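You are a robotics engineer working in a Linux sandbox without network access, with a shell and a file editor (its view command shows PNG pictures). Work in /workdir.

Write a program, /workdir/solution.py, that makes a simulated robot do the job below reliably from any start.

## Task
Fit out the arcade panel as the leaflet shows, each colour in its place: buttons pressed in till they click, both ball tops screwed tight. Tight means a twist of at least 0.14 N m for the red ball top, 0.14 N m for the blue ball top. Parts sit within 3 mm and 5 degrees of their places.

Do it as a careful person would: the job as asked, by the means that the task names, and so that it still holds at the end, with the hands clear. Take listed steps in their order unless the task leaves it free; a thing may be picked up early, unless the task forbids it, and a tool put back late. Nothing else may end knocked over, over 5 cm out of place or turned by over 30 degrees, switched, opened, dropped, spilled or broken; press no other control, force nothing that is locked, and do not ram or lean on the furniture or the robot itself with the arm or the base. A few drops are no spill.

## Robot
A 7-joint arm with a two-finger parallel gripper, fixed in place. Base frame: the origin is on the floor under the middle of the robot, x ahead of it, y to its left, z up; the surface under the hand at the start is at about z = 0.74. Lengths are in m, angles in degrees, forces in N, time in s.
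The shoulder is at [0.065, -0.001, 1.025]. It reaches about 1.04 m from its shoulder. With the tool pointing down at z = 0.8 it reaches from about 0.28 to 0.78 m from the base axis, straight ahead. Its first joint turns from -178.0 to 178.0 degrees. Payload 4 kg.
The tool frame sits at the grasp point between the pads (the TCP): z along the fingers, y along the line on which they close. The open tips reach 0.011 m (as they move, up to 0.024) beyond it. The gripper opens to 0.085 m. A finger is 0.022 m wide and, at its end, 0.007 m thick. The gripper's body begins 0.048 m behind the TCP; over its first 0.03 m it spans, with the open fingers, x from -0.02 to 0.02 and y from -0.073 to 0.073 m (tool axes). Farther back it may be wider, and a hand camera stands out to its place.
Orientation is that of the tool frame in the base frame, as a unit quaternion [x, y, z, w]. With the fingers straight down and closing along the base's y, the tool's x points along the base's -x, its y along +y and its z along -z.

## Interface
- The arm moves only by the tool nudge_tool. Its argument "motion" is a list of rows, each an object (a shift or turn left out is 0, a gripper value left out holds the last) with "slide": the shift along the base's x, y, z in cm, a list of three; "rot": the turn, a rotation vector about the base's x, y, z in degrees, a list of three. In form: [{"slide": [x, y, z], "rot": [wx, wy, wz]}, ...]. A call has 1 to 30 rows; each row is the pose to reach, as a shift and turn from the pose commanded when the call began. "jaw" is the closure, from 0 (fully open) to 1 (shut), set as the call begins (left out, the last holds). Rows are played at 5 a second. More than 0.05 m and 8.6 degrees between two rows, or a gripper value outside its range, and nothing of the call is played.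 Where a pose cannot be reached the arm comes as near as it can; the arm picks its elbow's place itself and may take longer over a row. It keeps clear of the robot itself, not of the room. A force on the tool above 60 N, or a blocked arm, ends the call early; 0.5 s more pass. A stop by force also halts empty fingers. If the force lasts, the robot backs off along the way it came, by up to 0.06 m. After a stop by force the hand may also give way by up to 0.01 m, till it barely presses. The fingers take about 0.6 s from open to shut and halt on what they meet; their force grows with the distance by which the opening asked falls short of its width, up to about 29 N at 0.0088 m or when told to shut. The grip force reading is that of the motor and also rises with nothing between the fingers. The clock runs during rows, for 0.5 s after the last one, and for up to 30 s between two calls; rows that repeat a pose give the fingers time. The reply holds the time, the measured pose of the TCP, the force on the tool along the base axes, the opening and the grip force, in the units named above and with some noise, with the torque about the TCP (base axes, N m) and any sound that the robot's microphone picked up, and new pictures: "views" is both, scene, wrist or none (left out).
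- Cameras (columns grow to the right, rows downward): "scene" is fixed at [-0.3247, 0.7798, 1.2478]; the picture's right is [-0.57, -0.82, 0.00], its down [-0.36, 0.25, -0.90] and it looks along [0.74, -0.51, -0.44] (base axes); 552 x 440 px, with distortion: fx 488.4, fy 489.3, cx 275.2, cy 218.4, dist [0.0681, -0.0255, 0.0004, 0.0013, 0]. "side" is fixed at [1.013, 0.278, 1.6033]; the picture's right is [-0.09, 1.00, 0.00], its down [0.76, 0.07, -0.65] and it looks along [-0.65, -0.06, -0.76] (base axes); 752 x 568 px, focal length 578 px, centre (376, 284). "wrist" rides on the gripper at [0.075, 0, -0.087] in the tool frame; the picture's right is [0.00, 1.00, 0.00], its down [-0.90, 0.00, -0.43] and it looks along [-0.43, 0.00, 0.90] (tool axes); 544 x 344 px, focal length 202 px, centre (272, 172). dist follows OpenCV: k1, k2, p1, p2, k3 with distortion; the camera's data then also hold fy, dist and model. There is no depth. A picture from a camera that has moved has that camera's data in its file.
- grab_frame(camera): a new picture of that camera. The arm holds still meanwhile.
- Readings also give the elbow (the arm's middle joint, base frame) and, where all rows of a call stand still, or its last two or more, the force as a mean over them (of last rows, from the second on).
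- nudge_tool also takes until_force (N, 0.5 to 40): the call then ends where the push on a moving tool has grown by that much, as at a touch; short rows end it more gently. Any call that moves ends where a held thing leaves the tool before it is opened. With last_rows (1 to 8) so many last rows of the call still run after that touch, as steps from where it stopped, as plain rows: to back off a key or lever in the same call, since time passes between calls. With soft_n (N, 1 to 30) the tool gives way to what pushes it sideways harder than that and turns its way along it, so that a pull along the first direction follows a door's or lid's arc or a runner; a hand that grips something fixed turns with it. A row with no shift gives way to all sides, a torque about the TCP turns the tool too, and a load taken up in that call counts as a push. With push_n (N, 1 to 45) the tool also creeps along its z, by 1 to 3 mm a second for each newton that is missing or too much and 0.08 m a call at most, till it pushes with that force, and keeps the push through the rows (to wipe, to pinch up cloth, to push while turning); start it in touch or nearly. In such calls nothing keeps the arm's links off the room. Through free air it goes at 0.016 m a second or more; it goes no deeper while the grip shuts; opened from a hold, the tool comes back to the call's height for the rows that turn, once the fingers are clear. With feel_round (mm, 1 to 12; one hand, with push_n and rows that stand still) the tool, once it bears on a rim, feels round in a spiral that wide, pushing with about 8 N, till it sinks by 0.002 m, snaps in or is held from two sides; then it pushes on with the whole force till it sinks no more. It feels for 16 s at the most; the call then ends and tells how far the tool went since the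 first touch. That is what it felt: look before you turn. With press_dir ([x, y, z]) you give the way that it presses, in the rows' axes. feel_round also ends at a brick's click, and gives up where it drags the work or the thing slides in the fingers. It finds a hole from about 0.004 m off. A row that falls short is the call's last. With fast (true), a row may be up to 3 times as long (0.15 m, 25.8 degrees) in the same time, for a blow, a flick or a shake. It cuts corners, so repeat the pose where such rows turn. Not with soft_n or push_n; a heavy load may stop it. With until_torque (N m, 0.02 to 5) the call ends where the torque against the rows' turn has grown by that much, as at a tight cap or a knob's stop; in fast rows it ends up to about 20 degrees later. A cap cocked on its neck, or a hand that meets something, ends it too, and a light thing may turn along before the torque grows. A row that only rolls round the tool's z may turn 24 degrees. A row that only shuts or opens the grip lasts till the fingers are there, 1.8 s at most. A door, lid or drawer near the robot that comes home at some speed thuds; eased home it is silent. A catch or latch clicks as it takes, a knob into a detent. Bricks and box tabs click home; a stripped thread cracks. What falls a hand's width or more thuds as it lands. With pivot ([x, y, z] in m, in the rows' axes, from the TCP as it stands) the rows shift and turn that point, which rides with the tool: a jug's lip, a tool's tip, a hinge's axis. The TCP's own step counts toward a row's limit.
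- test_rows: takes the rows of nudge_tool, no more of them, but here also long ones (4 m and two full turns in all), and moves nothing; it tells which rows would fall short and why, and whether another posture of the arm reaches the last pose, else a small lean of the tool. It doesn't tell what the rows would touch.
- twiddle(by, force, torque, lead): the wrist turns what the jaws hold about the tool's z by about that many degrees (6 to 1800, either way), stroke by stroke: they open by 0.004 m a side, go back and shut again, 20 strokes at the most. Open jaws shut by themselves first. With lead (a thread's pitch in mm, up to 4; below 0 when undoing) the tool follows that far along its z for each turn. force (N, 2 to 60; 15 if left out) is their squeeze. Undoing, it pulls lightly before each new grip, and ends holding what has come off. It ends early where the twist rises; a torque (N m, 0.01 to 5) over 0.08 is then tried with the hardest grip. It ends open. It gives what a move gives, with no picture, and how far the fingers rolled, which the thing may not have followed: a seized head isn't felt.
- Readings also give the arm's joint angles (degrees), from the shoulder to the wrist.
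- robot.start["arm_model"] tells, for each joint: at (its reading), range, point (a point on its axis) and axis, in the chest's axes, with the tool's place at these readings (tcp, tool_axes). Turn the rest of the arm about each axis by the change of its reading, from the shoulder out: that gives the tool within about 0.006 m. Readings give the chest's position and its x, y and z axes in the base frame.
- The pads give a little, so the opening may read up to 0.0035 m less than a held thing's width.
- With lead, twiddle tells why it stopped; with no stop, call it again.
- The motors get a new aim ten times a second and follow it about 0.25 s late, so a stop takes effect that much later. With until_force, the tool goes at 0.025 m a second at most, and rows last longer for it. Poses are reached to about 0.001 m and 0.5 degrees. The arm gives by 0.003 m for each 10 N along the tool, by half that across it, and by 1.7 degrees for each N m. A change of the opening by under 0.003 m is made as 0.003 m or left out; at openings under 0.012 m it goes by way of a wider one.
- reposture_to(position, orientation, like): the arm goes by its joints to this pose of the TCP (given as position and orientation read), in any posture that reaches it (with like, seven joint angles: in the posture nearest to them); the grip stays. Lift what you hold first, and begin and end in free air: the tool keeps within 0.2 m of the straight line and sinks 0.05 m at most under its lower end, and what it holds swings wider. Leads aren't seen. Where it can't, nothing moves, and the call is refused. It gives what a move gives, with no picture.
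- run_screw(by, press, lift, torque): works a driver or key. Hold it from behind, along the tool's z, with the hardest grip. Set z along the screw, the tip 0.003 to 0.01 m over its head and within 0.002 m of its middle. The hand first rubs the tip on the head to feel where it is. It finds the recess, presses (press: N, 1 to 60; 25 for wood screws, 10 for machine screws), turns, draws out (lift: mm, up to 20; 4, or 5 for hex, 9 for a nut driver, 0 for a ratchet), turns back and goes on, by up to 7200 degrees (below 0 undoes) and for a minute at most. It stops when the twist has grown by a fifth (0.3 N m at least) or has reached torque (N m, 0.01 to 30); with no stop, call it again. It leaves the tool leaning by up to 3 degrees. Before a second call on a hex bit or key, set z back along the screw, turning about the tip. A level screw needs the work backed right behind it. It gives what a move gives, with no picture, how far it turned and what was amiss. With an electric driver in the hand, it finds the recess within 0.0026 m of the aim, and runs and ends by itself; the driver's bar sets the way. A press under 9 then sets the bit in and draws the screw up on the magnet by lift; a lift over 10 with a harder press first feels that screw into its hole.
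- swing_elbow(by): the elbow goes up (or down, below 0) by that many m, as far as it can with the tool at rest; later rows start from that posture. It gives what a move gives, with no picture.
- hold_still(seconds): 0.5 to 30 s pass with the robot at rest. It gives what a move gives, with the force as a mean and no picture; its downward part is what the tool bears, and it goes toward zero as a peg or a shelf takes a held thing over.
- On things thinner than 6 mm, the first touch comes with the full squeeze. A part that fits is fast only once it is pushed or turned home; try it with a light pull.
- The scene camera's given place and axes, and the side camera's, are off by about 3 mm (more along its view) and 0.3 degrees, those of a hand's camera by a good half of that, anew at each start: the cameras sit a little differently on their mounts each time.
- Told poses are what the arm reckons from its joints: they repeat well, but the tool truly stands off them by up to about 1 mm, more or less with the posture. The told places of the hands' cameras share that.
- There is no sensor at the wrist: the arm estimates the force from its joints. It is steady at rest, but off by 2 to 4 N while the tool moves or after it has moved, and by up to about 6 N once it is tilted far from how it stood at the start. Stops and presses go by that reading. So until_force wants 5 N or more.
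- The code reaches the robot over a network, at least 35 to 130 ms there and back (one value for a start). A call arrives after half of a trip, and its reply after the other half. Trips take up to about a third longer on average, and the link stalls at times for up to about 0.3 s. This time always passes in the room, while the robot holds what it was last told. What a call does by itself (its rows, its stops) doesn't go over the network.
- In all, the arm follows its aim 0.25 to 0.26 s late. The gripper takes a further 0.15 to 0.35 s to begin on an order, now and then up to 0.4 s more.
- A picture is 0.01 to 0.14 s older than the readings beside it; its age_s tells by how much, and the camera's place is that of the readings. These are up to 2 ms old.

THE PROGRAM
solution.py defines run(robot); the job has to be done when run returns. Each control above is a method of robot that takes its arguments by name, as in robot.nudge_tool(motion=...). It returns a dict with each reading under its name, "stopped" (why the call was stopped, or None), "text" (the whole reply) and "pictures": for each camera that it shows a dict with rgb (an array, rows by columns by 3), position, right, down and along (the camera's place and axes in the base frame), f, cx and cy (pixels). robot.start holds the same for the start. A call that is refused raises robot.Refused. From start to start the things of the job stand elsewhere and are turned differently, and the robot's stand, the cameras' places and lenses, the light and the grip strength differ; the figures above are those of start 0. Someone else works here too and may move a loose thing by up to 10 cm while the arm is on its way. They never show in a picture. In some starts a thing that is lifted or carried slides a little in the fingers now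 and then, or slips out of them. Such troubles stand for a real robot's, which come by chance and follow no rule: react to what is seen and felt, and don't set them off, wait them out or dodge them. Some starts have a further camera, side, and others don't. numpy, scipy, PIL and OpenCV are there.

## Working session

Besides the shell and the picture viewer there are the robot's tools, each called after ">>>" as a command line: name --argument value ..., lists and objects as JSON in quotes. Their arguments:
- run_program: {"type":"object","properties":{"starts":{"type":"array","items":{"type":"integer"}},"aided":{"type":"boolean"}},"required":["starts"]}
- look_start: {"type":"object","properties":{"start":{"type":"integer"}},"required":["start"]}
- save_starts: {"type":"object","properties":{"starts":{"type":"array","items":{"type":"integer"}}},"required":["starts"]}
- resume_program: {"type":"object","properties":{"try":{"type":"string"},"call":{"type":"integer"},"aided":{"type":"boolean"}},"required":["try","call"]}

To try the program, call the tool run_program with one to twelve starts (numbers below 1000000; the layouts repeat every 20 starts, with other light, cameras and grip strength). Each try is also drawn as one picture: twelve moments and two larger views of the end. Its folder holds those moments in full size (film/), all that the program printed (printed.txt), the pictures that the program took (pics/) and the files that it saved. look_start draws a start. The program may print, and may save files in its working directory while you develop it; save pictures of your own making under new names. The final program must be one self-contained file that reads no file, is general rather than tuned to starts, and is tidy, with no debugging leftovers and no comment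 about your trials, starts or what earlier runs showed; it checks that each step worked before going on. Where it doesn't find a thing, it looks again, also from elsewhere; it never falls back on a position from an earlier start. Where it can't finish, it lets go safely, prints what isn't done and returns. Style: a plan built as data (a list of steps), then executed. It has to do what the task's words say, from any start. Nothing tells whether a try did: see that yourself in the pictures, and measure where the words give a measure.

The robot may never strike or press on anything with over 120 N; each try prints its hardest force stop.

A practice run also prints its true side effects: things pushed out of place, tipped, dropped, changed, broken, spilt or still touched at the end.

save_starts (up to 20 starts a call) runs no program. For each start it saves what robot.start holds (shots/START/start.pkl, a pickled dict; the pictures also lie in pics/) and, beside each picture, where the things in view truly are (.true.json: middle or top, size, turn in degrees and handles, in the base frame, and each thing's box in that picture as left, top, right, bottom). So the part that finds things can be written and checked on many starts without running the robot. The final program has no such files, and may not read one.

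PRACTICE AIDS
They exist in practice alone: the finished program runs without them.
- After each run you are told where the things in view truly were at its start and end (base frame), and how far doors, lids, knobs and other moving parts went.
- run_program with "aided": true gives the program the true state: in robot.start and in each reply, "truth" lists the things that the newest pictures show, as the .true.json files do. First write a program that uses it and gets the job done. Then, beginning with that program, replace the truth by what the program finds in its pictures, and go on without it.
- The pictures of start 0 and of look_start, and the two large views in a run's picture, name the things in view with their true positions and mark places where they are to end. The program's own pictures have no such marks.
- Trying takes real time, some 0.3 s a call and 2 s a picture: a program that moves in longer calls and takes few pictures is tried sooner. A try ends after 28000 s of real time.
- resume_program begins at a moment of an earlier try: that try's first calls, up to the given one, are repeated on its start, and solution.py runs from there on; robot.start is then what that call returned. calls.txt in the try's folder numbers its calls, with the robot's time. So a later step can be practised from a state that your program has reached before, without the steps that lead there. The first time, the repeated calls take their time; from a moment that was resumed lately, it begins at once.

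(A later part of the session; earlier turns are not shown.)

```bash
cd /workdir && ls && ls src dev && wc -l src/* && cat src/a_vision.py
```

```text
dev
pics
runs
sheet.py
shots
solution.py
src
start0
dev:
across.py
ba.py
base.py
build.sh
cal008.pkl
e1.py
e2.py
e3.py
e4.py
e5.py
e6.py
geo.py
lib.py
mont.py
rec.py
show.py
t1.py
t10.py
t11.py
t12.py
t13.py
t2.py
t3.py
t4.py
t5.py
t6.py
t7.py
t8.py
t9.py

src:
a_vision.py
b_panel.py
c_parts.py
d_hand.py
e_bench.py
f_job.py
  310 src/a_vision.py
  116 src/b_panel.py
  119 src/c_parts.py
  127 src/d_hand.py
  180 src/e_bench.py
  220 src/f_job.py
 1072 total
"""Fit out the arcade panel: 13 snap-in buttons, two shaft sleeves, two dust discs, two ball tops.

The panel is found in the pictures and serves as the target on which the wrist camera is calibrated.
The leaflet's steps are then built as a list and executed; each one is checked by sight, feel or sound.
Lengths are in metres and angles in degrees.
"""
from dataclasses import dataclass, field

import cv2
import numpy as np
from scipy.ndimage import gaussian_filter1d
from scipy.optimize import least_squares
from scipy.spatial.transform import Rotation

MM = 0.001
UP = np.array([0.0, 0.0, 1.0])

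# ---------------------------------------------------------------- the kit

# Places on the panel, from its middle: along it (player 1 to player 2) and towards its back.
HOLES = {f"player {player} {row} {column + 1}": np.array([u + shift, v + offset]) * MM
         for player, shift in ((1, 0), (2, 240))
         for row, offset in (("back", 0), ("front", -42))
         for column, (u, v) in enumerate(((-125, 3), (-83, 15), (-41, 9)))}
HOLES["start"] = np.array([0, 63]) * MM
SHAFTS = {"player 1 stick": np.array([-195, -11]) * MM, "player 2 stick": np.array([45, -11]) * MM}
HOLE_RADIUS = 14.8 * MM
PANEL_OUTLINE = np.array([-239.8, 239.8, -94.0, 95.7]) * MM
RED_STRIPE = np.array([-221.0, -19.4, -81.9, -77.8]) * MM
BLUE_STRIPE = np.array([19.4, 221.0, -81.9, -77.8]) * MM
PANEL_OVER_TABLE = 0.087
PANEL_OVER_BOARD = 0.070
TABLE_HEIGHT = 0.74
SHAFT_HEIGHT = 36 * MM
FULL_OPENING = 0.085

# Outlines of the parts: convex pieces, each a list of (radius, height over the part's foot) in mm.
BALL_RADIUS, BALL_MIDDLE = 17.5, 15.5
SHAPES = {
    "button": [[(13.0, 0.0), (14.6, 2.0), (14.6, 18.0)], [(17.0, 18.0), (17.0, 22.3), (16.3, 23.0)],
               [(13.2, 23.0), (13.2, 26.5), (11.5, 28.0)]],
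    "sleeve": [[(7.0, 0.0), (7.0, 29.0)]],
    "disc": [[(20.0, 0.0), (20.0, 2.0)]],
    "ball": [[(BALL_RADIUS * np.cos(a), BALL_MIDDLE + BALL_RADIUS * np.sin(a))
              for a in np.radians(np.arange(-62, 90, 7.5))]],
    "shaft": [[(4.5, 0.0), (4.5, 36.0)]],
    "hole": [[(15.5, 0.0)]],
}
WAISTS = {"button": 20.5 * MM, "sleeve": 14.5 * MM, "disc": 1 * MM, "ball": BALL_MIDDLE * MM, "shaft": 18 * MM}
KINDS = {"red": ("button", "ball"), "blue": ("button", "ball"), "yellow": ("button",), "green": ("button",),
         "purple": ("button",), "orange": ("button",), "white": ("button",), "black": ("sleeve", "disc")}
# Range of hue and least saturation; where that is None, the colour has to be more vivid than the wood.
HUES = {"blue": (200, 250, 0.28), "green": (75, 160, 0.2), "purple": (250, 330, 0.25), "red": (-25, 14, 0.4),
        "yellow": (31.5, 70, None), "orange": (14, 31.5, None)}


@dataclass
class Grip:
    """How a part is taken: its width, the openings to come and to let go with, the TCP's height over its waist."""
    width: float
    wide: float
    ajar: float
    depth: float


GRIPS = {"button": Grip(0.034, 0.050, 0.039, 14.5 * MM), "sleeve": Grip(0.0144, 0.035, 0.030, 21.5 * MM),
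         "disc": Grip(0.040, 0.056, 0.050, 16 * MM), "ball": Grip(0.0347, 0.052, 0.050, 14.5 * MM)}
TIGHT_TWIST = 0.33
# A place on the panel with nothing on it.
BARE_SPOT = (0.0, -0.045)
# Poses for the first looks: along the panel, towards its back, height over it, and the turn of the hand.
STOCK_LOOKS = ((0.10, -0.01, 0.09, -90), (0.12, -0.03, 0.09, -30), (0.30, -0.08, 0.15, 0), (0.0, -0.16, 0.15, 0),
               (-0.09, -0.01, 0.09, 45), (-0.06, -0.01, 0.09, 90), (-0.30, -0.08, 0.15, 0))
SEARCH_LOOKS = [(u, v) for u in (-0.4, -0.2, 0.0, 0.2, 0.4) for v in (-0.15, 0.0, 0.15)]
# Where to try next when a part won't go on, in mm along and across the pads.
NUDGES = ((0, 0), (2, 0), (-2, 0), (0, 2), (0, -2), (4, 0), (-4, 0))


def unit(vector):
    vector = np.asarray(vector, float)
    return vector / np.maximum(np.linalg.norm(vector, axis=-1, keepdims=True), 1e-12)


def heading(degrees):
    return np.array([np.cos(np.radians(degrees)), np.sin(np.radians(degrees)), 0.0])


def bearing(vector):
    return float(np.degrees(np.arctan2(vector[1], vector[0])))


def wrap(degrees):
    return (degrees + 180.0) % 360.0 - 180.0


def at_height(point, z):
    return np.array([point[0], point[1], z])


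def flat_distance(a, b):
    return float(np.hypot(a[0] - b[0], a[1] - b[1]))


@dataclass
class Panel:
    """The middle of the panel's top face and the direction of its long side."""
    middle: np.ndarray
    yaw: float

    @property
    def top(self):
        return self.middle[2]

    @property
    def board(self):
        return self.top - PANEL_OVER_BOARD

    def world(self, uv, height=0.0):
        uv = np.asarray(uv, float)
        return self.middle + uv[..., :1] * heading(self.yaw) + uv[..., 1:2] * heading(self.yaw + 90) + height * UP

    def local(self, points):
        offset = np.asarray(points) - self.middle
        return np.stack([offset @ heading(self.yaw), offset @ heading(self.yaw + 90), offset[..., 2]], -1)

    def corners(self, height=0.0):
        return self.world(box(PANEL_OUTLINE[:2], PANEL_OUTLINE[2:], (0,))[:, :2], height)

    def moved(self, change):
        return Panel(self.middle + np.asarray(change[:3]) * MM, self.yaw + change[3])

    def outside_by(self, points):
        """How far points lie beside the panel, seen from above (negative over it)."""
        beyond = np.abs(self.local(points)[..., :2]) - PANEL_OUTLINE[[1, 3]]
        return np.linalg.norm(np.maximum(beyond, 0), axis=-1) + np.minimum(beyond.max(-1), 0)


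# ---------------------------------------------------------------- pictures

class View:
    """A picture with its camera. mount corrects the told camera pose (mm and degrees, camera axes)."""

    def __init__(self, picture, mount=np.zeros(6), free=None):
        self.picture, self.mount = picture, mount
        self.rgb = picture["rgb"]
        left, _, right = np.linalg.svd(np.array([picture["right"], picture["down"], picture["along"]], float))
        told = left @ right
        self.position = np.asarray(picture["position"], float) + told.T @ mount[:3] * MM
        self.axes = Rotation.from_rotvec(mount[3:], degrees=True).as_matrix().T @ told
        self.focal = np.array([picture["f"], picture.get("fy") or picture["f"]])
        self.centre = np.array([picture["cx"], picture["cy"]]) - 0.5
        self.free = np.ones(self.rgb.shape[:2], np.uint8) if free is None else free

    def remounted(self, mount):
        return View(self.picture, mount, self.free)

    def project(self, points):
        seen = (np.asarray(points) - self.position) @ self.axes.T
        xy = np.clip(seen[..., :2] / np.maximum(seen[..., 2:], 1e-3), -30, 30)
        if self.picture.get("dist") is not None:
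            square = np.minimum((xy ** 2).sum(-1, keepdims=True), 1.0)
            xy = xy * (1 + self.picture["dist"][0] * square + self.picture["dist"][1] * square ** 2)
        return xy * self.focal + self.centre

    def on_level(self, pixels, z):
        """Where the rays through pixels of the wrist camera meet the level z."""
        xy = (np.asarray(pixels, float) - self.centre) / self.focal
        rays = np.concatenate([xy, np.ones_like(xy[..., :1])], -1) @ self.axes
        return self.position + rays * ((z - self.position[2]) / np.minimum(rays[..., 2:], -1e-3))

    def colours(self, pixels):
        pixels = np.asarray(pixels, np.float32)
        grid = pixels.reshape(len(pixels), -1, 2)
        found = cv2.remap(self.rgb.astype(np.float32), grid, None, cv2.INTER_CUBIC, borderMode=cv2.BORDER_REPLICATE)
        return found.reshape(pixels.shape[:-1] + (3,))

    def shows(self, pixels, border=3):
        """Which pixels lie in the picture and are not hidden."""
        height, width = self.free.shape
        x, y = np.round(np.moveaxis(np.asarray(pixels), -1, 0)).astype(int)
        inside = (x >= border) & (x < width - border) & (y >= border) & (y < height - border)
        return inside & (self.free[np.clip(y, 0, height - 1), np.clip(x, 0, width - 1)] > 0)

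    def cover(self, point_sets, grow=0):
        """A mask of the convex bodies spanned by each set of points."""
        mask = np.zeros_like(self.free)
        for points in point_sets:
            pixels = np.round(self.project(np.reshape(points, (-1, 3)))).astype(np.int32)
            cv2.fillConvexPoly(mask, cv2.convexHull(pixels), 1)
        return cv2.dilate(mask, np.ones((2 * grow + 1,) * 2, np.uint8))

    def hide(self, point_sets, grow=2):
        self.free &= 1 - self.cover(point_sets, grow)


def find_edges(view, pixels, normals, reach, weights=None):
    """The strongest edge within reach along each normal: its place and its strength.

    weights (one colour direction for each pixel) tell how the colour changes outwards; else any change counts.
    """
    steps = np.arange(-reach - 2, reach + 2.01, 0.25)
    lines = pixels[:, None] + steps[None, :, None] * normals[:, None]
    tangents = normals[:, None, ::-1] * [1, -1]
    profile = sum(view.colours(lines + side * tangents) for side in (-0.8, 0, 0.8)) / 3
    light = profile ** 2 / (2 * np.maximum(profile.mean((1, 2), keepdims=True), 10))
    slope = 4 * gaussian_filter1d(light, 2.4, axis=1, order=1)
    strength = np.linalg.norm(slope, axis=2) / 3 ** 0.5 if weights is None else (slope * weights[:, None]).sum(2)
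    best = 8 + (strength * (1 - 0.3 * (steps / reach) ** 2))[:, 8:-8].argmax(1)
    before, peak, after = (strength[np.arange(len(best)), best + k] for k in (-1, 0, 1))
    shift = steps[best] + 0.125 * np.clip((before - after) / np.minimum(before - 2 * peak + after, -1e-6), -2, 2)
    return pixels + shift[:, None] * normals, np.where((peak >= before) & (peak >= after), peak, 0.0)


def rings(kind, foot, axis=UP, count=48):
    """Points on the rims of a part, as one array for each convex piece."""
    first = unit(np.cross(axis, [1, 0, 0] if abs(axis[0]) < 0.8 else [0, 1, 0]))
    angles = np.linspace(0, 2 * np.pi, count, endpoint=False)[:, None]
    circle = np.cos(angles) * first + np.sin(angles) * np.cross(axis, first)
    return [np.concatenate([foot + (radius * circle + height * axis) * MM for radius, height in piece])
            for piece in SHAPES[kind]]


def silhouette(view, kind, foot, axis=UP, spacing=2.0):
    """Points of a part that lie on its outline in a view, with the outward normals there."""
    pieces = rings(kind, foot, axis)
    flat = [view.project(piece).astype(np.float32) for piece in pieces]
    hulls = [cv2.convexHull(pixels, returnPoints=False).ravel() for pixels in flat]
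    points, normals = [], []
    for index, (piece, pixels, hull) in enumerate(zip(pieces, flat, hulls)):
        loop = np.append(hull, hull[0])
        sides = np.diff(pixels[loop], axis=0)
        run = np.concatenate([[0], np.cumsum(np.linalg.norm(sides, axis=1))])
        marks = np.linspace(0, run[-1], int(np.clip(run[-1] / spacing, 16, 120)), endpoint=False)
        on_piece = np.stack([np.interp(marks, run, piece[loop, k]) for k in range(3)], 1)
        outward = unit(sides[np.clip(np.searchsorted(run, marks, "right") - 1, 0, len(sides) - 1)][:, ::-1] * [1, -1])
        beyond = view.project(on_piece) + 0.7 * outward
        keep = np.ones(len(marks), bool)
        for other in set(range(len(pieces))) - {index}:
            corners = flat[other][hulls[other]]
            along = np.roll(corners, -1, 0) - corners
            offset = beyond[:, None] - corners
            keep &= ~(along[:, 0] * offset[..., 1] - along[:, 1] * offset[..., 0] >= 0).all(1)
        points.append(on_piece[keep])
        normals.append(outward[keep])
    return np.concatenate(points), np.concatenate(normals)


def fit_outline(views, kind, foot, axis=UP, slides=np.eye(3)[:2], turns=(), reaches=(5, 3, 2)):
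    """Shift a part along slides, and turn it about turns, till its outline lies on edges of the views.

    Returns its foot, its axis and the share of its visible outline that has an edge right on it.
    """
    slides, turns = np.reshape(slides, (-1, 3)), np.reshape(turns, (-1, 3))
    share = 0.0
    for reach in reaches:
        pivot = foot + axis * 15 * MM
        rows, gaps, strong = [], [], []
        for view in views:
            points, normals = silhouette(view, kind, foot, axis)
            pixels = view.project(points)
            seen = view.shows(pixels) & view.shows(pixels + 2 * normals)
            if seen.mean() < 0.3:
                continue
            points, normals, pixels = points[seen], normals[seen], pixels[seen]
            found, strength = find_edges(view, pixels, normals, reach)
            moves = [MM * slide for slide in slides] + [np.cross(turn, points - pivot) * 0.05 for turn in turns]
            rows.append(np.stack([((view.project(points + 0.1 * move) - pixels) * normals).sum(1) * 10
                                  for move in moves], 1))
            gaps.append(((found - pixels) * normals).sum(1))
            strong.append(strength > 2.5)
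        if not rows or np.concatenate(strong).sum() < 6:
            return foot, axis, 0.0
        rows, gaps, strong = np.concatenate(rows), np.concatenate(gaps), np.concatenate(strong)
        change = np.zeros(rows.shape[1])
        for scale in (reach, reach / 2, 0.6, 0.4, 0.4):
            weight = strong / (1 + ((gaps - rows @ change) / scale) ** 2)
            change = np.linalg.solve(rows.T @ (rows * weight[:, None]) + 0.02 * np.eye(len(change)),
                                     rows.T @ (gaps * weight))
        turn = Rotation.from_rotvec(change[len(slides):] @ turns * 0.05)
        foot = pivot + turn.apply(foot - pivot) + change[:len(slides)] @ slides * MM
        axis = turn.apply(axis)
        share = float(np.mean(strong * np.exp(-((gaps - rows @ change) / 0.7) ** 2)))
    return foot, axis, share


def tip_reach(opening):
    """How far the fingertips stand beyond the TCP."""
    return (24 - 13 * (opening / FULL_OPENING) ** 2.6) * MM


def box(x, y, z):
    return np.array([(a, b, c) for a in x for b in y for c in z], float)


def finger_bodies(opening):
    """The corners of both fingers' pads and knuckles, in the tool's axes."""
    tip, inner = tip_reach(opening), opening / 2
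    pad = np.concatenate([box((-0.011, 0.011), (inner, inner + 0.008), (tip, tip - 0.038)),
                          box((-0.008, 0.008), (inner + 0.014,), (tip - 0.006, tip - 0.038))])
    knuckle = np.concatenate([box((-0.012, 0.012), (inner, inner + 0.014), (tip - 0.033,)),
                              box((-0.018, 0.018), (inner, inner + 0.032), (tip - 0.047, tip - 0.06))])
    return [body * [1, side, 1] for body in (pad, knuckle) for side in (1, -1)]


def wrist_view(picture, position, rotation, opening, mount):
    """A view from the wrist camera, with the gripper masked out."""
    view = View(picture, mount)
    view.hide([position + rotation.apply(body) for body in finger_bodies(opening)], grow=0)
    view.free[int(view.project(position + rotation.apply([0.0, 0, -0.024]))[1]):] = 0
    return view
```

```bash
cd /workdir && cat src/b_panel.py src/c_parts.py
```

```text
# ---------------------------------------------------------------- finding the panel

def panel_pattern(yaw, cell):
    """How the panel looks from above, in three layers: grey amid wood, the two stripes, the holes."""
    ticks = np.arange(-round(0.29 / cell), round(0.29 / cell) + 1) * cell
    model = Panel(np.zeros(3), yaw)
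    points = np.stack([*np.meshgrid(ticks, ticks), np.zeros((len(ticks),) * 2)], -1)
    uv, beside = model.local(points)[..., :2], model.outside_by(points)

    def mean_over(region):
        return region / region.sum()

    def stripe(box):
        along = (uv[..., 0] > box[0]) & (uv[..., 0] < box[1])
        return mean_over(along * np.exp(-0.5 * ((uv[..., 1] - box[2:].mean()) / cell) ** 2))

    to_hole = np.linalg.norm(uv[:, :, None] - np.array(list(HOLES.values())), axis=-1).min(-1)
    return np.stack([mean_over((beside > 0) & (beside < 0.025)) - mean_over(beside < 0),
                     stripe(RED_STRIPE) - stripe(BLUE_STRIPE),
                     mean_over(abs(to_hole - 0.02) < 0.004) - mean_over(to_hole < 0.013)], -1).astype(np.float32)


def panel_layers(view, grid):
    """The three layers of panel_pattern as a view shows them on a level grid; nil where it shows nothing."""
    pixels = view.project(grid)
    rgb = cv2.GaussianBlur(np.maximum(view.colours(pixels), 1), (0, 0), 0.6)
    warmth = (rgb[..., 0] - rgb[..., 2]) / (rgb.sum(-1) + 20)
    light = np.log(rgb.sum(-1) + 20)
    layers = np.stack([np.clip((warmth - 0.1) * 7, -0.5, 0.5),
                       np.clip((warmth - cv2.medianBlur(warmth, 5)) * 8, -0.8, 0.8),
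                       np.clip((light - cv2.GaussianBlur(light, (0, 0), 4)) * 3, -0.8, 0.4)], -1)
    return layers * view.shows(pixels)[..., None]


def guess_panel(views, around, span, levels, cell=4 * MM):
    """The pose, within span of a point and on one of the levels, in which the views look most like the panel."""
    ticks = np.arange(-span - 0.3, span + 0.3, cell)
    x, y = np.meshgrid(around[0] + ticks, around[1] + ticks)
    maps = [sum(panel_layers(view, np.stack([x, y, np.full_like(x, z)], -1)) for view in views) for z in levels]

    def best_of(yaws):
        found = []
        for yaw in yaws:
            pattern = panel_pattern(yaw, cell)
            for z, layers in zip(levels, maps):
                _, score, _, corner = cv2.minMaxLoc(cv2.matchTemplate(layers.astype(np.float32), pattern, cv2.TM_CCORR))
                column, row = np.array(corner) + len(pattern) // 2
                found.append((score, Panel(np.array([x[row, column], y[row, column], z]), yaw)))
        return max(found, key=lambda entry: entry[0])[1]

    return best_of(best_of(np.arange(-180, 180, 4.0)).yaw + np.arange(-3, 3.1, 0.75))


def panel_edges():
    """Edges on the panel's top: places, outward normals, the colour change across them, and the side to see
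    them from (a wall lies next to the rim of a hole or of the panel, and blurs it from the other side)."""
    edges = []
    for centre in HOLES.values():
        for angle in range(0, 360, 15):
            normal = heading(angle)[:2]
            edges.append((centre + HOLE_RADIUS * normal, normal, (0.33, 0.33, 0.33), -1))
    for (left, right, front, back), change, side, counts in (
            (RED_STRIPE, (-1, 0, 0), 0, (25, 2)), (BLUE_STRIPE, (0, 0, -1), 0, (25, 2)),
            (PANEL_OUTLINE, (1, 0, -1), 1, (50, 20))):
        for share in (np.arange(counts[0]) + 0.5) / counts[0]:
            edges += [((left + share * (right - left), v), (0, sign), change, side) for v, sign in ((front, -1), (back, 1))]
        for share in (np.arange(counts[1]) + 0.5) / counts[1]:
            edges += [((u, front + share * (back - front)), (sign, 0), change, side) for u, sign in ((left, -1), (right, 1))]
    return [np.array(column, float) for column in zip(*edges)]


def match_panel_edges(view, panel, reach):
    """The panel's edges as found in a view: places on the panel, pixels, normals, and how many were due."""
    places, outward, changes, sides = panel_edges()
    points = panel.world(places)
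    pixels = view.project(points)
    along = unit(view.project(panel.world(places + 0.1 * MM * outward[:, ::-1] * [1, -1])) - pixels)
    normals = along[:, ::-1] * [1, -1]
    normals *= np.sign(((view.project(panel.world(places + 0.1 * MM * outward)) - pixels) * normals).sum(1))[:, None]
    facing = ((points - view.position) * (panel.world(places + outward) - points)).sum(1)
    due = view.shows(pixels, border=6) & (facing * sides >= 0)
    if not due.any():
        return places[due], pixels[due], normals[due], 0
    found, strength = find_edges(view, pixels[due], normals[due], reach, changes[due])
    clear = strength > 3
    return places[due][clear], found[clear], normals[due][clear], int(due.sum())


def fit_panel(views, panel, freedom, mount_freedom=(0,) * 6, reaches=(8, 4, 2, 2)):
    """Move the panel (x, y, z in mm, yaw) and the camera's mount till the panel's edges match in all views.

    The freedoms tell by how much each figure may be off. Returns the panel, the mount and the share that matches.
    """
    freedom = np.concatenate([freedom, mount_freedom])
    change, share = np.zeros(10), 0.0

    def posed(figures):
        shift = figures * freedom
        return panel.moved(shift[:4]), [view.remounted(view.mount + shift[4:]) for view in views]

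    for reach in reaches:
        moved, cameras = posed(change)
        matches = [match_panel_edges(view, moved, reach) for view in cameras]

        def gaps(figures):
            trial, trial_cameras = posed(figures)
            return np.concatenate([((view.project(trial.world(places)) - pixels) * normals).sum(1)
                                   for view, (places, pixels, normals, _) in zip(trial_cameras, matches)])

        change = least_squares(lambda figures: np.append(gaps(figures), 0.7 * figures), change,
                               loss="soft_l1", f_scale=0.15 * reach, max_nfev=20).x
        share = float((np.abs(gaps(change)) < 0.8).sum() / max(sum(match[3] for match in matches), 40))
    moved, cameras = posed(change)
    return moved, cameras[0].mount, share


# ---------------------------------------------------------------- finding the parts

@dataclass(eq=False)
class Part:
    """A part by the middle of its foot and the axis from there to its head."""
    kind: str
    colour: str
    foot: np.ndarray
    axis: np.ndarray
    match: float = 0.0
    odds: dict = field(default_factory=dict)

    @property
    def name(self):
        return f"{self.colour} {self.kind}"

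    @property
    def waist(self):
        """The middle of its widest part, where the fingers take it."""
        return self.foot + self.axis * WAISTS[self.kind]

    @property
    def upright(self):
        return self.axis[2] > np.cos(np.radians(12))

    def bodies(self):
        return rings(self.kind, self.foot, self.axis, count=24)

    def lowest(self):
        return min(body[:, 2].min() for body in self.bodies())

    def highest(self):
        return max(body[:, 2].max() for body in self.bodies())


def stances(kind):
    """The axes that a part can have at rest."""
    if kind == "button":
        return [UP, -UP] + [unit(heading(turn) + 0.15 * UP) for turn in range(0, 360, 20)]
    if kind == "sleeve":
        return [UP] + [heading(turn) for turn in range(0, 180, 15)]
    return [UP]


def white_balance(view, panel):
    """The gains that make the panel's top grey."""
    uv = box(np.linspace(-0.2, 0.2, 60), np.linspace(-0.072, -0.06, 4), (0,))[:, :2]
    grey = np.median(view.colours(view.project(panel.world(uv))), axis=0)
    return grey.mean() / grey


def colour_masks(view, panel, gains):
    """A mask for each colour of the kit, and masks of the panel's top, of the wood, and of all beside the panel."""
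    balanced = cv2.GaussianBlur((view.rgb * gains / 255).astype(np.float32), (0, 0), 0.7)
    hue, saturation, value = cv2.split(cv2.cvtColor(balanced, cv2.COLOR_RGB2HSV))
    hue = (hue + 30) % 360 - 30
    top = (cv2.erode(view.cover([panel.corners()]), disk(3)) & view.free) > 0
    beside = view.cover([[panel.corners(), panel.corners(-PANEL_OVER_BOARD)]], grow=1) < view.free
    wood = beside & (abs(hue - 33) < 8) & (abs(saturation - 0.45) < 0.2) & (value > 0.15)

    def light_of(surface):
        usual = np.median(value[surface]) if surface.any() else 0.4
        sums = [cv2.blur(np.float32(layer), (61, 61)) for layer in (surface * value.clip(0.6 * usual, 1.4 * usual), surface)]
        return (sums[0] + 0.01 * usual) / (sums[1] + 0.01)

    light = value / np.where(top, light_of(top), light_of(wood))
    vivid = saturation > (np.median(saturation[wood]) if wood.sum() > 3000 else 0.46) + 0.13
    masks = {colour: (hue >= low) & (hue < high) & (saturation > least if least else vivid & (light > 0.6))
             for colour, (low, high, least) in HUES.items()}
    masks["white"] = (saturation < 0.27) & (light > np.where(top, 1.5, 0.8))
    masks["black"] = np.where(top, light < 0.8, (light < 0.55) | (saturation < 0.33))
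    return {colour: np.uint8(mask & (top | beside) & (light > 0.2) ** (colour != "black"))
            for colour, mask in masks.items()}, top, wood, beside


def disk(size):
    return cv2.getStructuringElement(cv2.MORPH_ELLIPSE, (int(size) // 2 * 2 + 1,) * 2)


def find_spots(view, panel, gains):
    """The patches of a part's colour and size in a view, each as a rough Part."""
    masks, top, wood, beside = colour_masks(view, panel, gains)
    scale = view.focal[0] / (view.position[2] - panel.board)
    taken, spots = np.zeros_like(view.free), []
    for colour, mask in masks.items():
        closed = cv2.morphologyEx(mask & (1 - taken), cv2.MORPH_CLOSE, disk(3))
        for contour in cv2.findContours(closed, cv2.RETR_CCOMP, cv2.CHAIN_APPROX_NONE)[0]:
            if cv2.contourArea(contour) < (0.035 * scale) ** 2:
                cv2.drawContours(closed, [contour], -1, 1, -1)
        solid = cv2.morphologyEx(closed, cv2.MORPH_OPEN, disk(max(3, 0.008 * scale)))
        for contour in cv2.findContours(solid, cv2.RETR_EXTERNAL, cv2.CHAIN_APPROX_NONE)[0]:
            blob = cv2.fillConvexPoly(np.zeros_like(solid), cv2.convexHull(contour), 1)
            pixels = np.argwhere(blob)[:, ::-1]
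            level = panel.top if top[blob > 0].mean() > 0.5 else panel.board
            outline = view.on_level(contour[:, 0], level + 18 * MM)
            width, length = sorted(cv2.minAreaRect(np.float32(outline[:, :2] / MM))[1])
            around = cv2.dilate(blob, disk(0.024 * scale)) > cv2.dilate(blob, disk(0.008 * scale))
            on_ground = (around & (top | wood)).sum() > 0.6 * (around & (top | beside)).sum()
            if on_ground and (7 if colour == "black" else 17) < width < 55 and 10 < length < 80:
                kind = "button" if colour != "black" else "disc" if width > 26 else "sleeve"
                waist = view.on_level(pixels.mean(0), level + 18 * MM)
                spots.append(Part(kind, colour, waist - WAISTS[kind] * UP, UP))
                taken |= cv2.dilate(blob, disk(0.014 * scale))
    return spots


def recognise(views, spot, kinds, fallen=False):
    """Fit each of the kinds to a spot, standing and perhaps fallen over; the best match comes first."""
    fits = []
    for kind in kinds:
        for axis in stances(kind) if fallen else [UP]:
            lying = abs(axis[2]) < 0.5
            part = Part(kind, spot.colour, spot.waist - axis * WAISTS[kind], axis)
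            part.foot, part.axis, part.match = fit_outline(views, kind, part.foot, axis, np.eye(3),
                                                           [UP] if lying else [], (5, 3, 2, 2))
            fits.append(part)
    return sorted(fits, key=lambda part: -part.match)
```

```bash
cd /workdir && cat src/d_hand.py src/e_bench.py
```

```text
# ---------------------------------------------------------------- the hand

class Setback(Exception):
    """A step went wrong and has to be begun again."""


class Impasse(Exception):
    """The job cannot go on."""


def pointing(yaw, tilt=0.0):
    """The tool pointing down with its camera looking towards yaw; tilt swings the fingers that way."""
    return Rotation.from_euler("ZY", [yaw, -tilt], degrees=True) * Rotation.from_quat([0, 1, 0, 0])


def easy_yaw(position):
    """The yaw at which the last joint is in the middle of its range."""
    return bearing(position) - 180


def hand_points(opening):
    """Points all over the hand and its camera, in the tool's axes."""
    fingers = [(body[:, None] * share + body * (1 - share)).reshape(-1, 3)
               for body in finger_bodies(opening) for share in (0.25, 0.5)]
    palm = box(np.linspace(-0.02, 0.02, 5), np.linspace(-0.073, 0.073, 15), (-0.048, -0.078))
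    wrist = np.array([0.045 * heading(turn) - depth * UP for turn in range(0, 360, 15) for depth in (0.07, 0.11, 0.16, 0.22)])
    camera = box(np.linspace(0.04, 0.1, 7), np.linspace(-0.045, 0.045, 9), (-0.07, -0.11))
    return np.unique(np.round(np.concatenate(fingers + [palm, wrist, camera]), 4), axis=0)


class Hand:
    """Moves the tool and keeps track of the pose that was commanded."""

    def __init__(self, robot):
        self.robot = robot
        self.mount = np.zeros(6)
        self.sounds = []
        self.take_over(robot.start)

    @property
    def measured(self):
        return np.array(self.reading["position"], float), Rotation.from_quat(self.reading["orientation"])

    @property
    def opening(self):
        return self.reading["opening"]

    @property
    def rotation(self):
        return pointing(self.yaw, self.tilt)

    def note(self, reading):
        self.reading = reading
        if reading.get("heard"):
            self.sounds.append(str(reading["heard"]))

    def take_over(self, reading):
        """Go on from the pose that a reading gives."""
        self.note(reading)
        self.position, rotation = self.measured
        near = easy_yaw(self.position) + reading["joint angles"][6]
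        self.yaw = near + wrap(bearing(rotation.apply([0, 1, 0])) - 90 - near)
        fingers = rotation.apply(UP)
        self.tilt = float(np.degrees(np.arctan2(fingers @ heading(self.yaw), -fingers[2])))
        self.commanded = rotation

    def move(self, position=None, yaw=None, tilt=None, step=0.045, rest=0, opening=None, **options):
        """Go straight to a pose. Returns whether the tool got there without a stop."""
        start = np.array([*self.position, self.yaw, self.tilt])
        goal = np.array([*(self.position if position is None else position),
                         self.yaw if yaw is None else yaw, self.tilt if tilt is None else tilt])
        count = int(max(np.ceil(np.linalg.norm((goal - start)[:3]) / step), np.ceil(abs(goal - start)[3:].sum() / 8), 1))
        poses = list(np.linspace(start, goal, count + 1)[1:]) + [goal] * rest
        if opening is not None:
            options["jaw"] = float(np.clip(1 - opening / FULL_OPENING, 0, 1))
        while poses:
            size = 21 if abs(goal - start)[3:].sum() > 160 else 30
            if not self.play(poses[:size], options):
                return False
            poses = poses[size:]
        return True

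    def play(self, poses, options):
        rows = [{"slide": ((pose[:3] - self.position) * 100).tolist(),
                 "rot": (pointing(*pose[3:]) * self.commanded.inv()).as_rotvec(degrees=True).tolist()} for pose in poses]
        reading = self.robot.nudge_tool(motion=rows, **options)
        self.note(reading)
        reached, way = self.measured[0], unit(poses[-1][:3] - self.position)
        if reading["stopped"] and "as was asked" in reading["stopped"]:
            self.position = self.position + way * ((reached - self.position) @ way)
            return False
        if reading["stopped"] or any(key.startswith("out of reach") for key in reading):
            self.take_over(reading)
            return False
        self.position, (self.yaw, self.tilt) = poses[-1][:3], poses[-1][3:]
        self.commanded = self.rotation
        if "until_force" not in options and np.linalg.norm(reached - self.position) > 1.2 * MM:
            self.position = reached
        return True

    def go(self, *pose, **options):
        """A move through free air, which has to get there."""
        if not self.move(*pose, **options):
            raise Setback(f"a move ended early ({(self.reading['stopped'] or 'out of reach').split(';')[0]})")

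    def lower(self, z, force=6, step=5 * MM):
        """Go down to a height, or till something bears against the tool. Returns whether nothing did."""
        return self.move(at_height(self.position, z), step=step, until_force=force)

    def set_opening(self, opening):
        self.move(opening=opening, rest=1)

    def reposture(self, position, yaw):
        """Go to a pose high over the table, with the elbow up and the wrist joints near their middles."""
        like = [bearing(position), 25.0, 0.0, 75.0, 0.0, 80.0, float(yaw - easy_yaw(position))]
        try:
            self.take_over(self.robot.reposture_to(position=position.tolist(), like=like,
                                                   orientation=pointing(yaw).as_quat().tolist()))
        except self.robot.Refused:
            self.move(at_height(self.position, max(position[2], self.position[2])))
        self.move(position, yaw, 0.0, rest=1)

    def view(self):
        picture = self.robot.grab_frame(camera="wrist")["pictures"]["wrist"]
        return wrist_view(picture, *self.measured, self.opening, self.mount)


# ---------------------------------------------------------------- the bench

class Bench:
    """What is known of the panel and the parts, and the looks that keep it up to date."""

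    def __init__(self, robot):
        self.robot = robot
        self.hand = Hand(robot)
        self.panel = None
        self.gains = np.ones(3)
        self.loose = []
        self.fitted = []

    @property
    def home_yaw(self):
        """The yaw square to the panel with the camera on the side away from the robot."""
        easy = easy_yaw(self.panel.middle)
        return easy + wrap(2 * (self.panel.yaw - 90 - easy)) / 2

    @property
    def travel_height(self):
        tallest = max([self.panel.top + SHAFT_HEIGHT] + [part.highest() for part in self.fitted])
        return tallest + 50 * MM

    def shafts(self):
        return [Part("shaft", "grey", self.panel.world(place), UP) for place in SHAFTS.values()]

    def look(self, held=None):
        """A view from the wrist in which the shafts, the fitted parts and a held part are masked out."""
        view = self.hand.view()
        for part in self.shafts() + self.fitted + ([held] if held else []):
            view.hide([body[body[:, 2] > self.panel.top - 1 * MM] for body in part.bodies()[part.kind == "button":]]
                      if part is not held else part.bodies())
        return view

    def travel(self, position, yaw, **options):
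        """Go up clear of everything on the bench, then over to a pose."""
        hand = self.hand
        if hand.position[2] < self.travel_height - 2 * MM:
            hand.go(at_height(hand.position, self.travel_height))
        hand.go(position, yaw, 0.0, rest=1, **options)

    def look_at(self, point, height, yaw, **options):
        """Bring the camera nearly over a point, with the TCP at a height, and look."""
        ahead = 0.075 - 0.15 * (height + 0.087 - point[2])
        self.travel(at_height(point + ahead * heading(yaw), height), yaw, **options)
        return self.look()

    # ---- the panel

    def find_panel(self):
        """Find the panel roughly in the pictures at hand, and make sure of it from above."""
        hand, level = self.hand, TABLE_HEIGHT + PANEL_OVER_TABLE
        pictures = self.robot.start["pictures"]
        views = [View(picture) for camera, picture in pictures.items() if camera != "wrist"]
        views.append(wrist_view(pictures["wrist"], *hand.measured, hand.opening, hand.mount))
        for lookout in (None, 0, 50, -50, 100, -100):
            if lookout is not None:
                hand.reposture(at_height(0.45 * heading(lookout), level + 0.35), lookout - 180)
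                views = [view for view in views if view.mount is hand.mount] + [hand.view()]
            self.panel = guess_panel(views, (0.1, 0.0), 0.8, [level])
            if not 0.25 < np.hypot(*self.panel.middle[:2]) < 0.8:
                continue
            hand.reposture(self.panel.middle + 0.05 * heading(self.home_yaw) + 0.24 * UP, self.home_yaw)
            view = hand.view()
            guess = guess_panel([view], self.panel.middle, 0.1, level + np.arange(-0.03, 0.031, 0.015))
            self.panel, _, share = fit_panel([view], guess, (10, 10, 15, 2))
            if share > 0.5:
                return view
            views.append(view)
        raise Impasse("the panel was not found")

    def touch_panel(self):
        """The height of the panel's top, felt with the shut fingertips."""
        hand, reach = self.hand, tip_reach(0.0)
        self.travel(at_height(self.panel.world(BARE_SPOT), self.travel_height), self.home_yaw, opening=0.0)
        for _ in range(3):
            hand.go(at_height(hand.position, self.panel.top + reach + 12 * MM))
            hand.lower(self.panel.top + reach - 12 * MM, force=5, step=1.5 * MM)
            top = hand.measured[0][2] - reach
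            if abs(top - self.panel.top) < 10 * MM:
                return top
        raise Impasse("the panel's top was not felt where it was seen")

    def take_stock(self):
        """Find the panel, calibrate the wrist camera on it, and find the parts around it."""
        overview = self.find_panel()
        self.gains = white_balance(overview, self.panel)
        top, home = self.touch_panel(), self.home_yaw
        side = np.sign(heading(self.panel.yaw) @ heading(home + 90))
        views = []
        for u, v, height, turn in STOCK_LOOKS:
            self.travel(self.panel.world((side * u, v), height), home + turn, opening=0.05)
            views.append(self.look())
        lift = (top - self.panel.top) / MM
        views = [view.remounted(np.array([0, 0.43, 0.9, 0, 0, 0]) * -lift) for view in [overview] + views]
        self.panel, self.hand.mount, share = fit_panel(views, self.panel.moved((0, 0, lift, 0)), (5, 5, 0, 1),
                                                       (2, 2, 2, 0.3, 0.3, 0.3))
        if share < 0.45:
            raise Impasse("the camera could not be calibrated on the panel")
        views = [view.remounted(self.hand.mount) for view in views]
        for view in views:
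            self.note_parts(view, views)

    def follow_panel(self, view):
        """Refine the panel's place by a view from nearby."""
        panel, _, share = fit_panel([view], self.panel, (0.5, 0.5, 0, 0.03), reaches=(4, 2))
        return panel if share > 0.4 else self.panel

    # ---- the loose parts

    def beside_panel(self, view, part):
        """The view without the panel where that can hide the part."""
        view = View(view.picture, view.mount, view.free.copy())
        if part.waist[2] < self.panel.top:
            view.hide([self.panel.corners()], grow=1)
        return view

    def spots(self, view):
        view = View(view.picture, view.mount, view.free.copy())
        taken = [part.foot for part in self.fitted]
        view.hide([rings("hole", self.panel.world(place))[0] for place in HOLES.values()
                   if all(flat_distance(foot, self.panel.world(place)) > 0.01 for foot in taken)], grow=1)
        return [spot for spot in find_spots(view, self.panel, self.gains) if unit(view.position - spot.waist)[2] > 0.6]

    def note_parts(self, view, views=None):
        """Add the parts that a view shows and that aren't known yet."""
        for spot in self.spots(view):
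            if any(part.colour == spot.colour and flat_distance(part.waist, spot.waist) < 0.02 for part in self.loose):
                continue
            fits = recognise([self.beside_panel(other, spot) for other in views or [view]], spot, KINDS[spot.colour])
            if views and fits[0].match < 0.25:
                continue
            part = fits[0] if views and np.linalg.norm(fits[0].waist - spot.waist) < 0.025 else spot
            part.odds = {fit.kind: fit.match - np.mean([other.match for other in fits]) for fit in fits}
            self.loose.append(part)

    def candidates(self, step):
        """The loose parts that may serve for a step, the likeliest first; of equals, the nearest."""
        goal = self.panel.world(step.place)
        parts = [part for part in self.loose if part.colour == step.colour and step.kind in part.odds]
        return sorted(parts, key=lambda part: 0.15 * flat_distance(part.waist, goal) - min(part.odds[step.kind], 0.03))

    def search(self, step, near=None):
        """Look over the bench, nearest places first, till a part for a step shows."""
        places = [self.panel.world(place) for place in SEARCH_LOOKS]
        near = self.hand.position if near is None else near
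        for place in [at_height(near, self.panel.top)] + sorted(places, key=lambda place: flat_distance(place, near)):
            try:
                self.note_parts(self.look_at(place, self.panel.top + 0.2, self.home_yaw))
            except Setback:
                continue
            if self.candidates(step):
                return
        raise Impasse(f"no {step.colour} {step.kind} is to be seen")

    # ---- room for the hand

    def room(self, position, yaw, opening, leave_out=None, tilt=0.0):
        """The least gap between the hand in a pose and the panel, the parts and the leaflet behind the panel."""
        points = position + pointing(yaw, tilt).apply(hand_points(opening))
        gaps = [np.maximum(self.panel.outside_by(points), points[:, 2] - self.panel.top + 0.01).min(),
                (0.13 + 0.5 * (points[:, 2] - self.panel.board) - self.panel.local(points)[:, 1]).min()]
        for part in self.loose + self.fitted + self.shafts():
            if part is not leave_out and flat_distance(part.waist, position) < 0.25:
                for body in part.bodies():
                    middle = body.mean(0)
                    radius = np.linalg.norm(body[:, :2] - middle[:2], axis=1).max()
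                    gaps.append(np.maximum(np.linalg.norm(points[:, :2] - middle[:2], axis=1) - radius,
                                           points[:, 2] - body[:, 2].max()).min())
        return min(gaps)

    def roomy_yaw(self, position, opening, leave_out=None, yaws=None):
        """The yaw that leaves the hand most room at a place, with as little turning as may be."""
        yaws = self.home_yaw + np.arange(-165, 166, 15) if yaws is None else yaws
        yaws = [yaw for yaw in yaws if abs(yaw - easy_yaw(position)) < 135]
        return max(yaws, key=lambda yaw: min(self.room(position, yaw, opening, leave_out), 8 * MM)
                   - 0.004 * MM * (abs(yaw - self.hand.yaw) + 2 * abs(yaw - self.home_yaw)))
```

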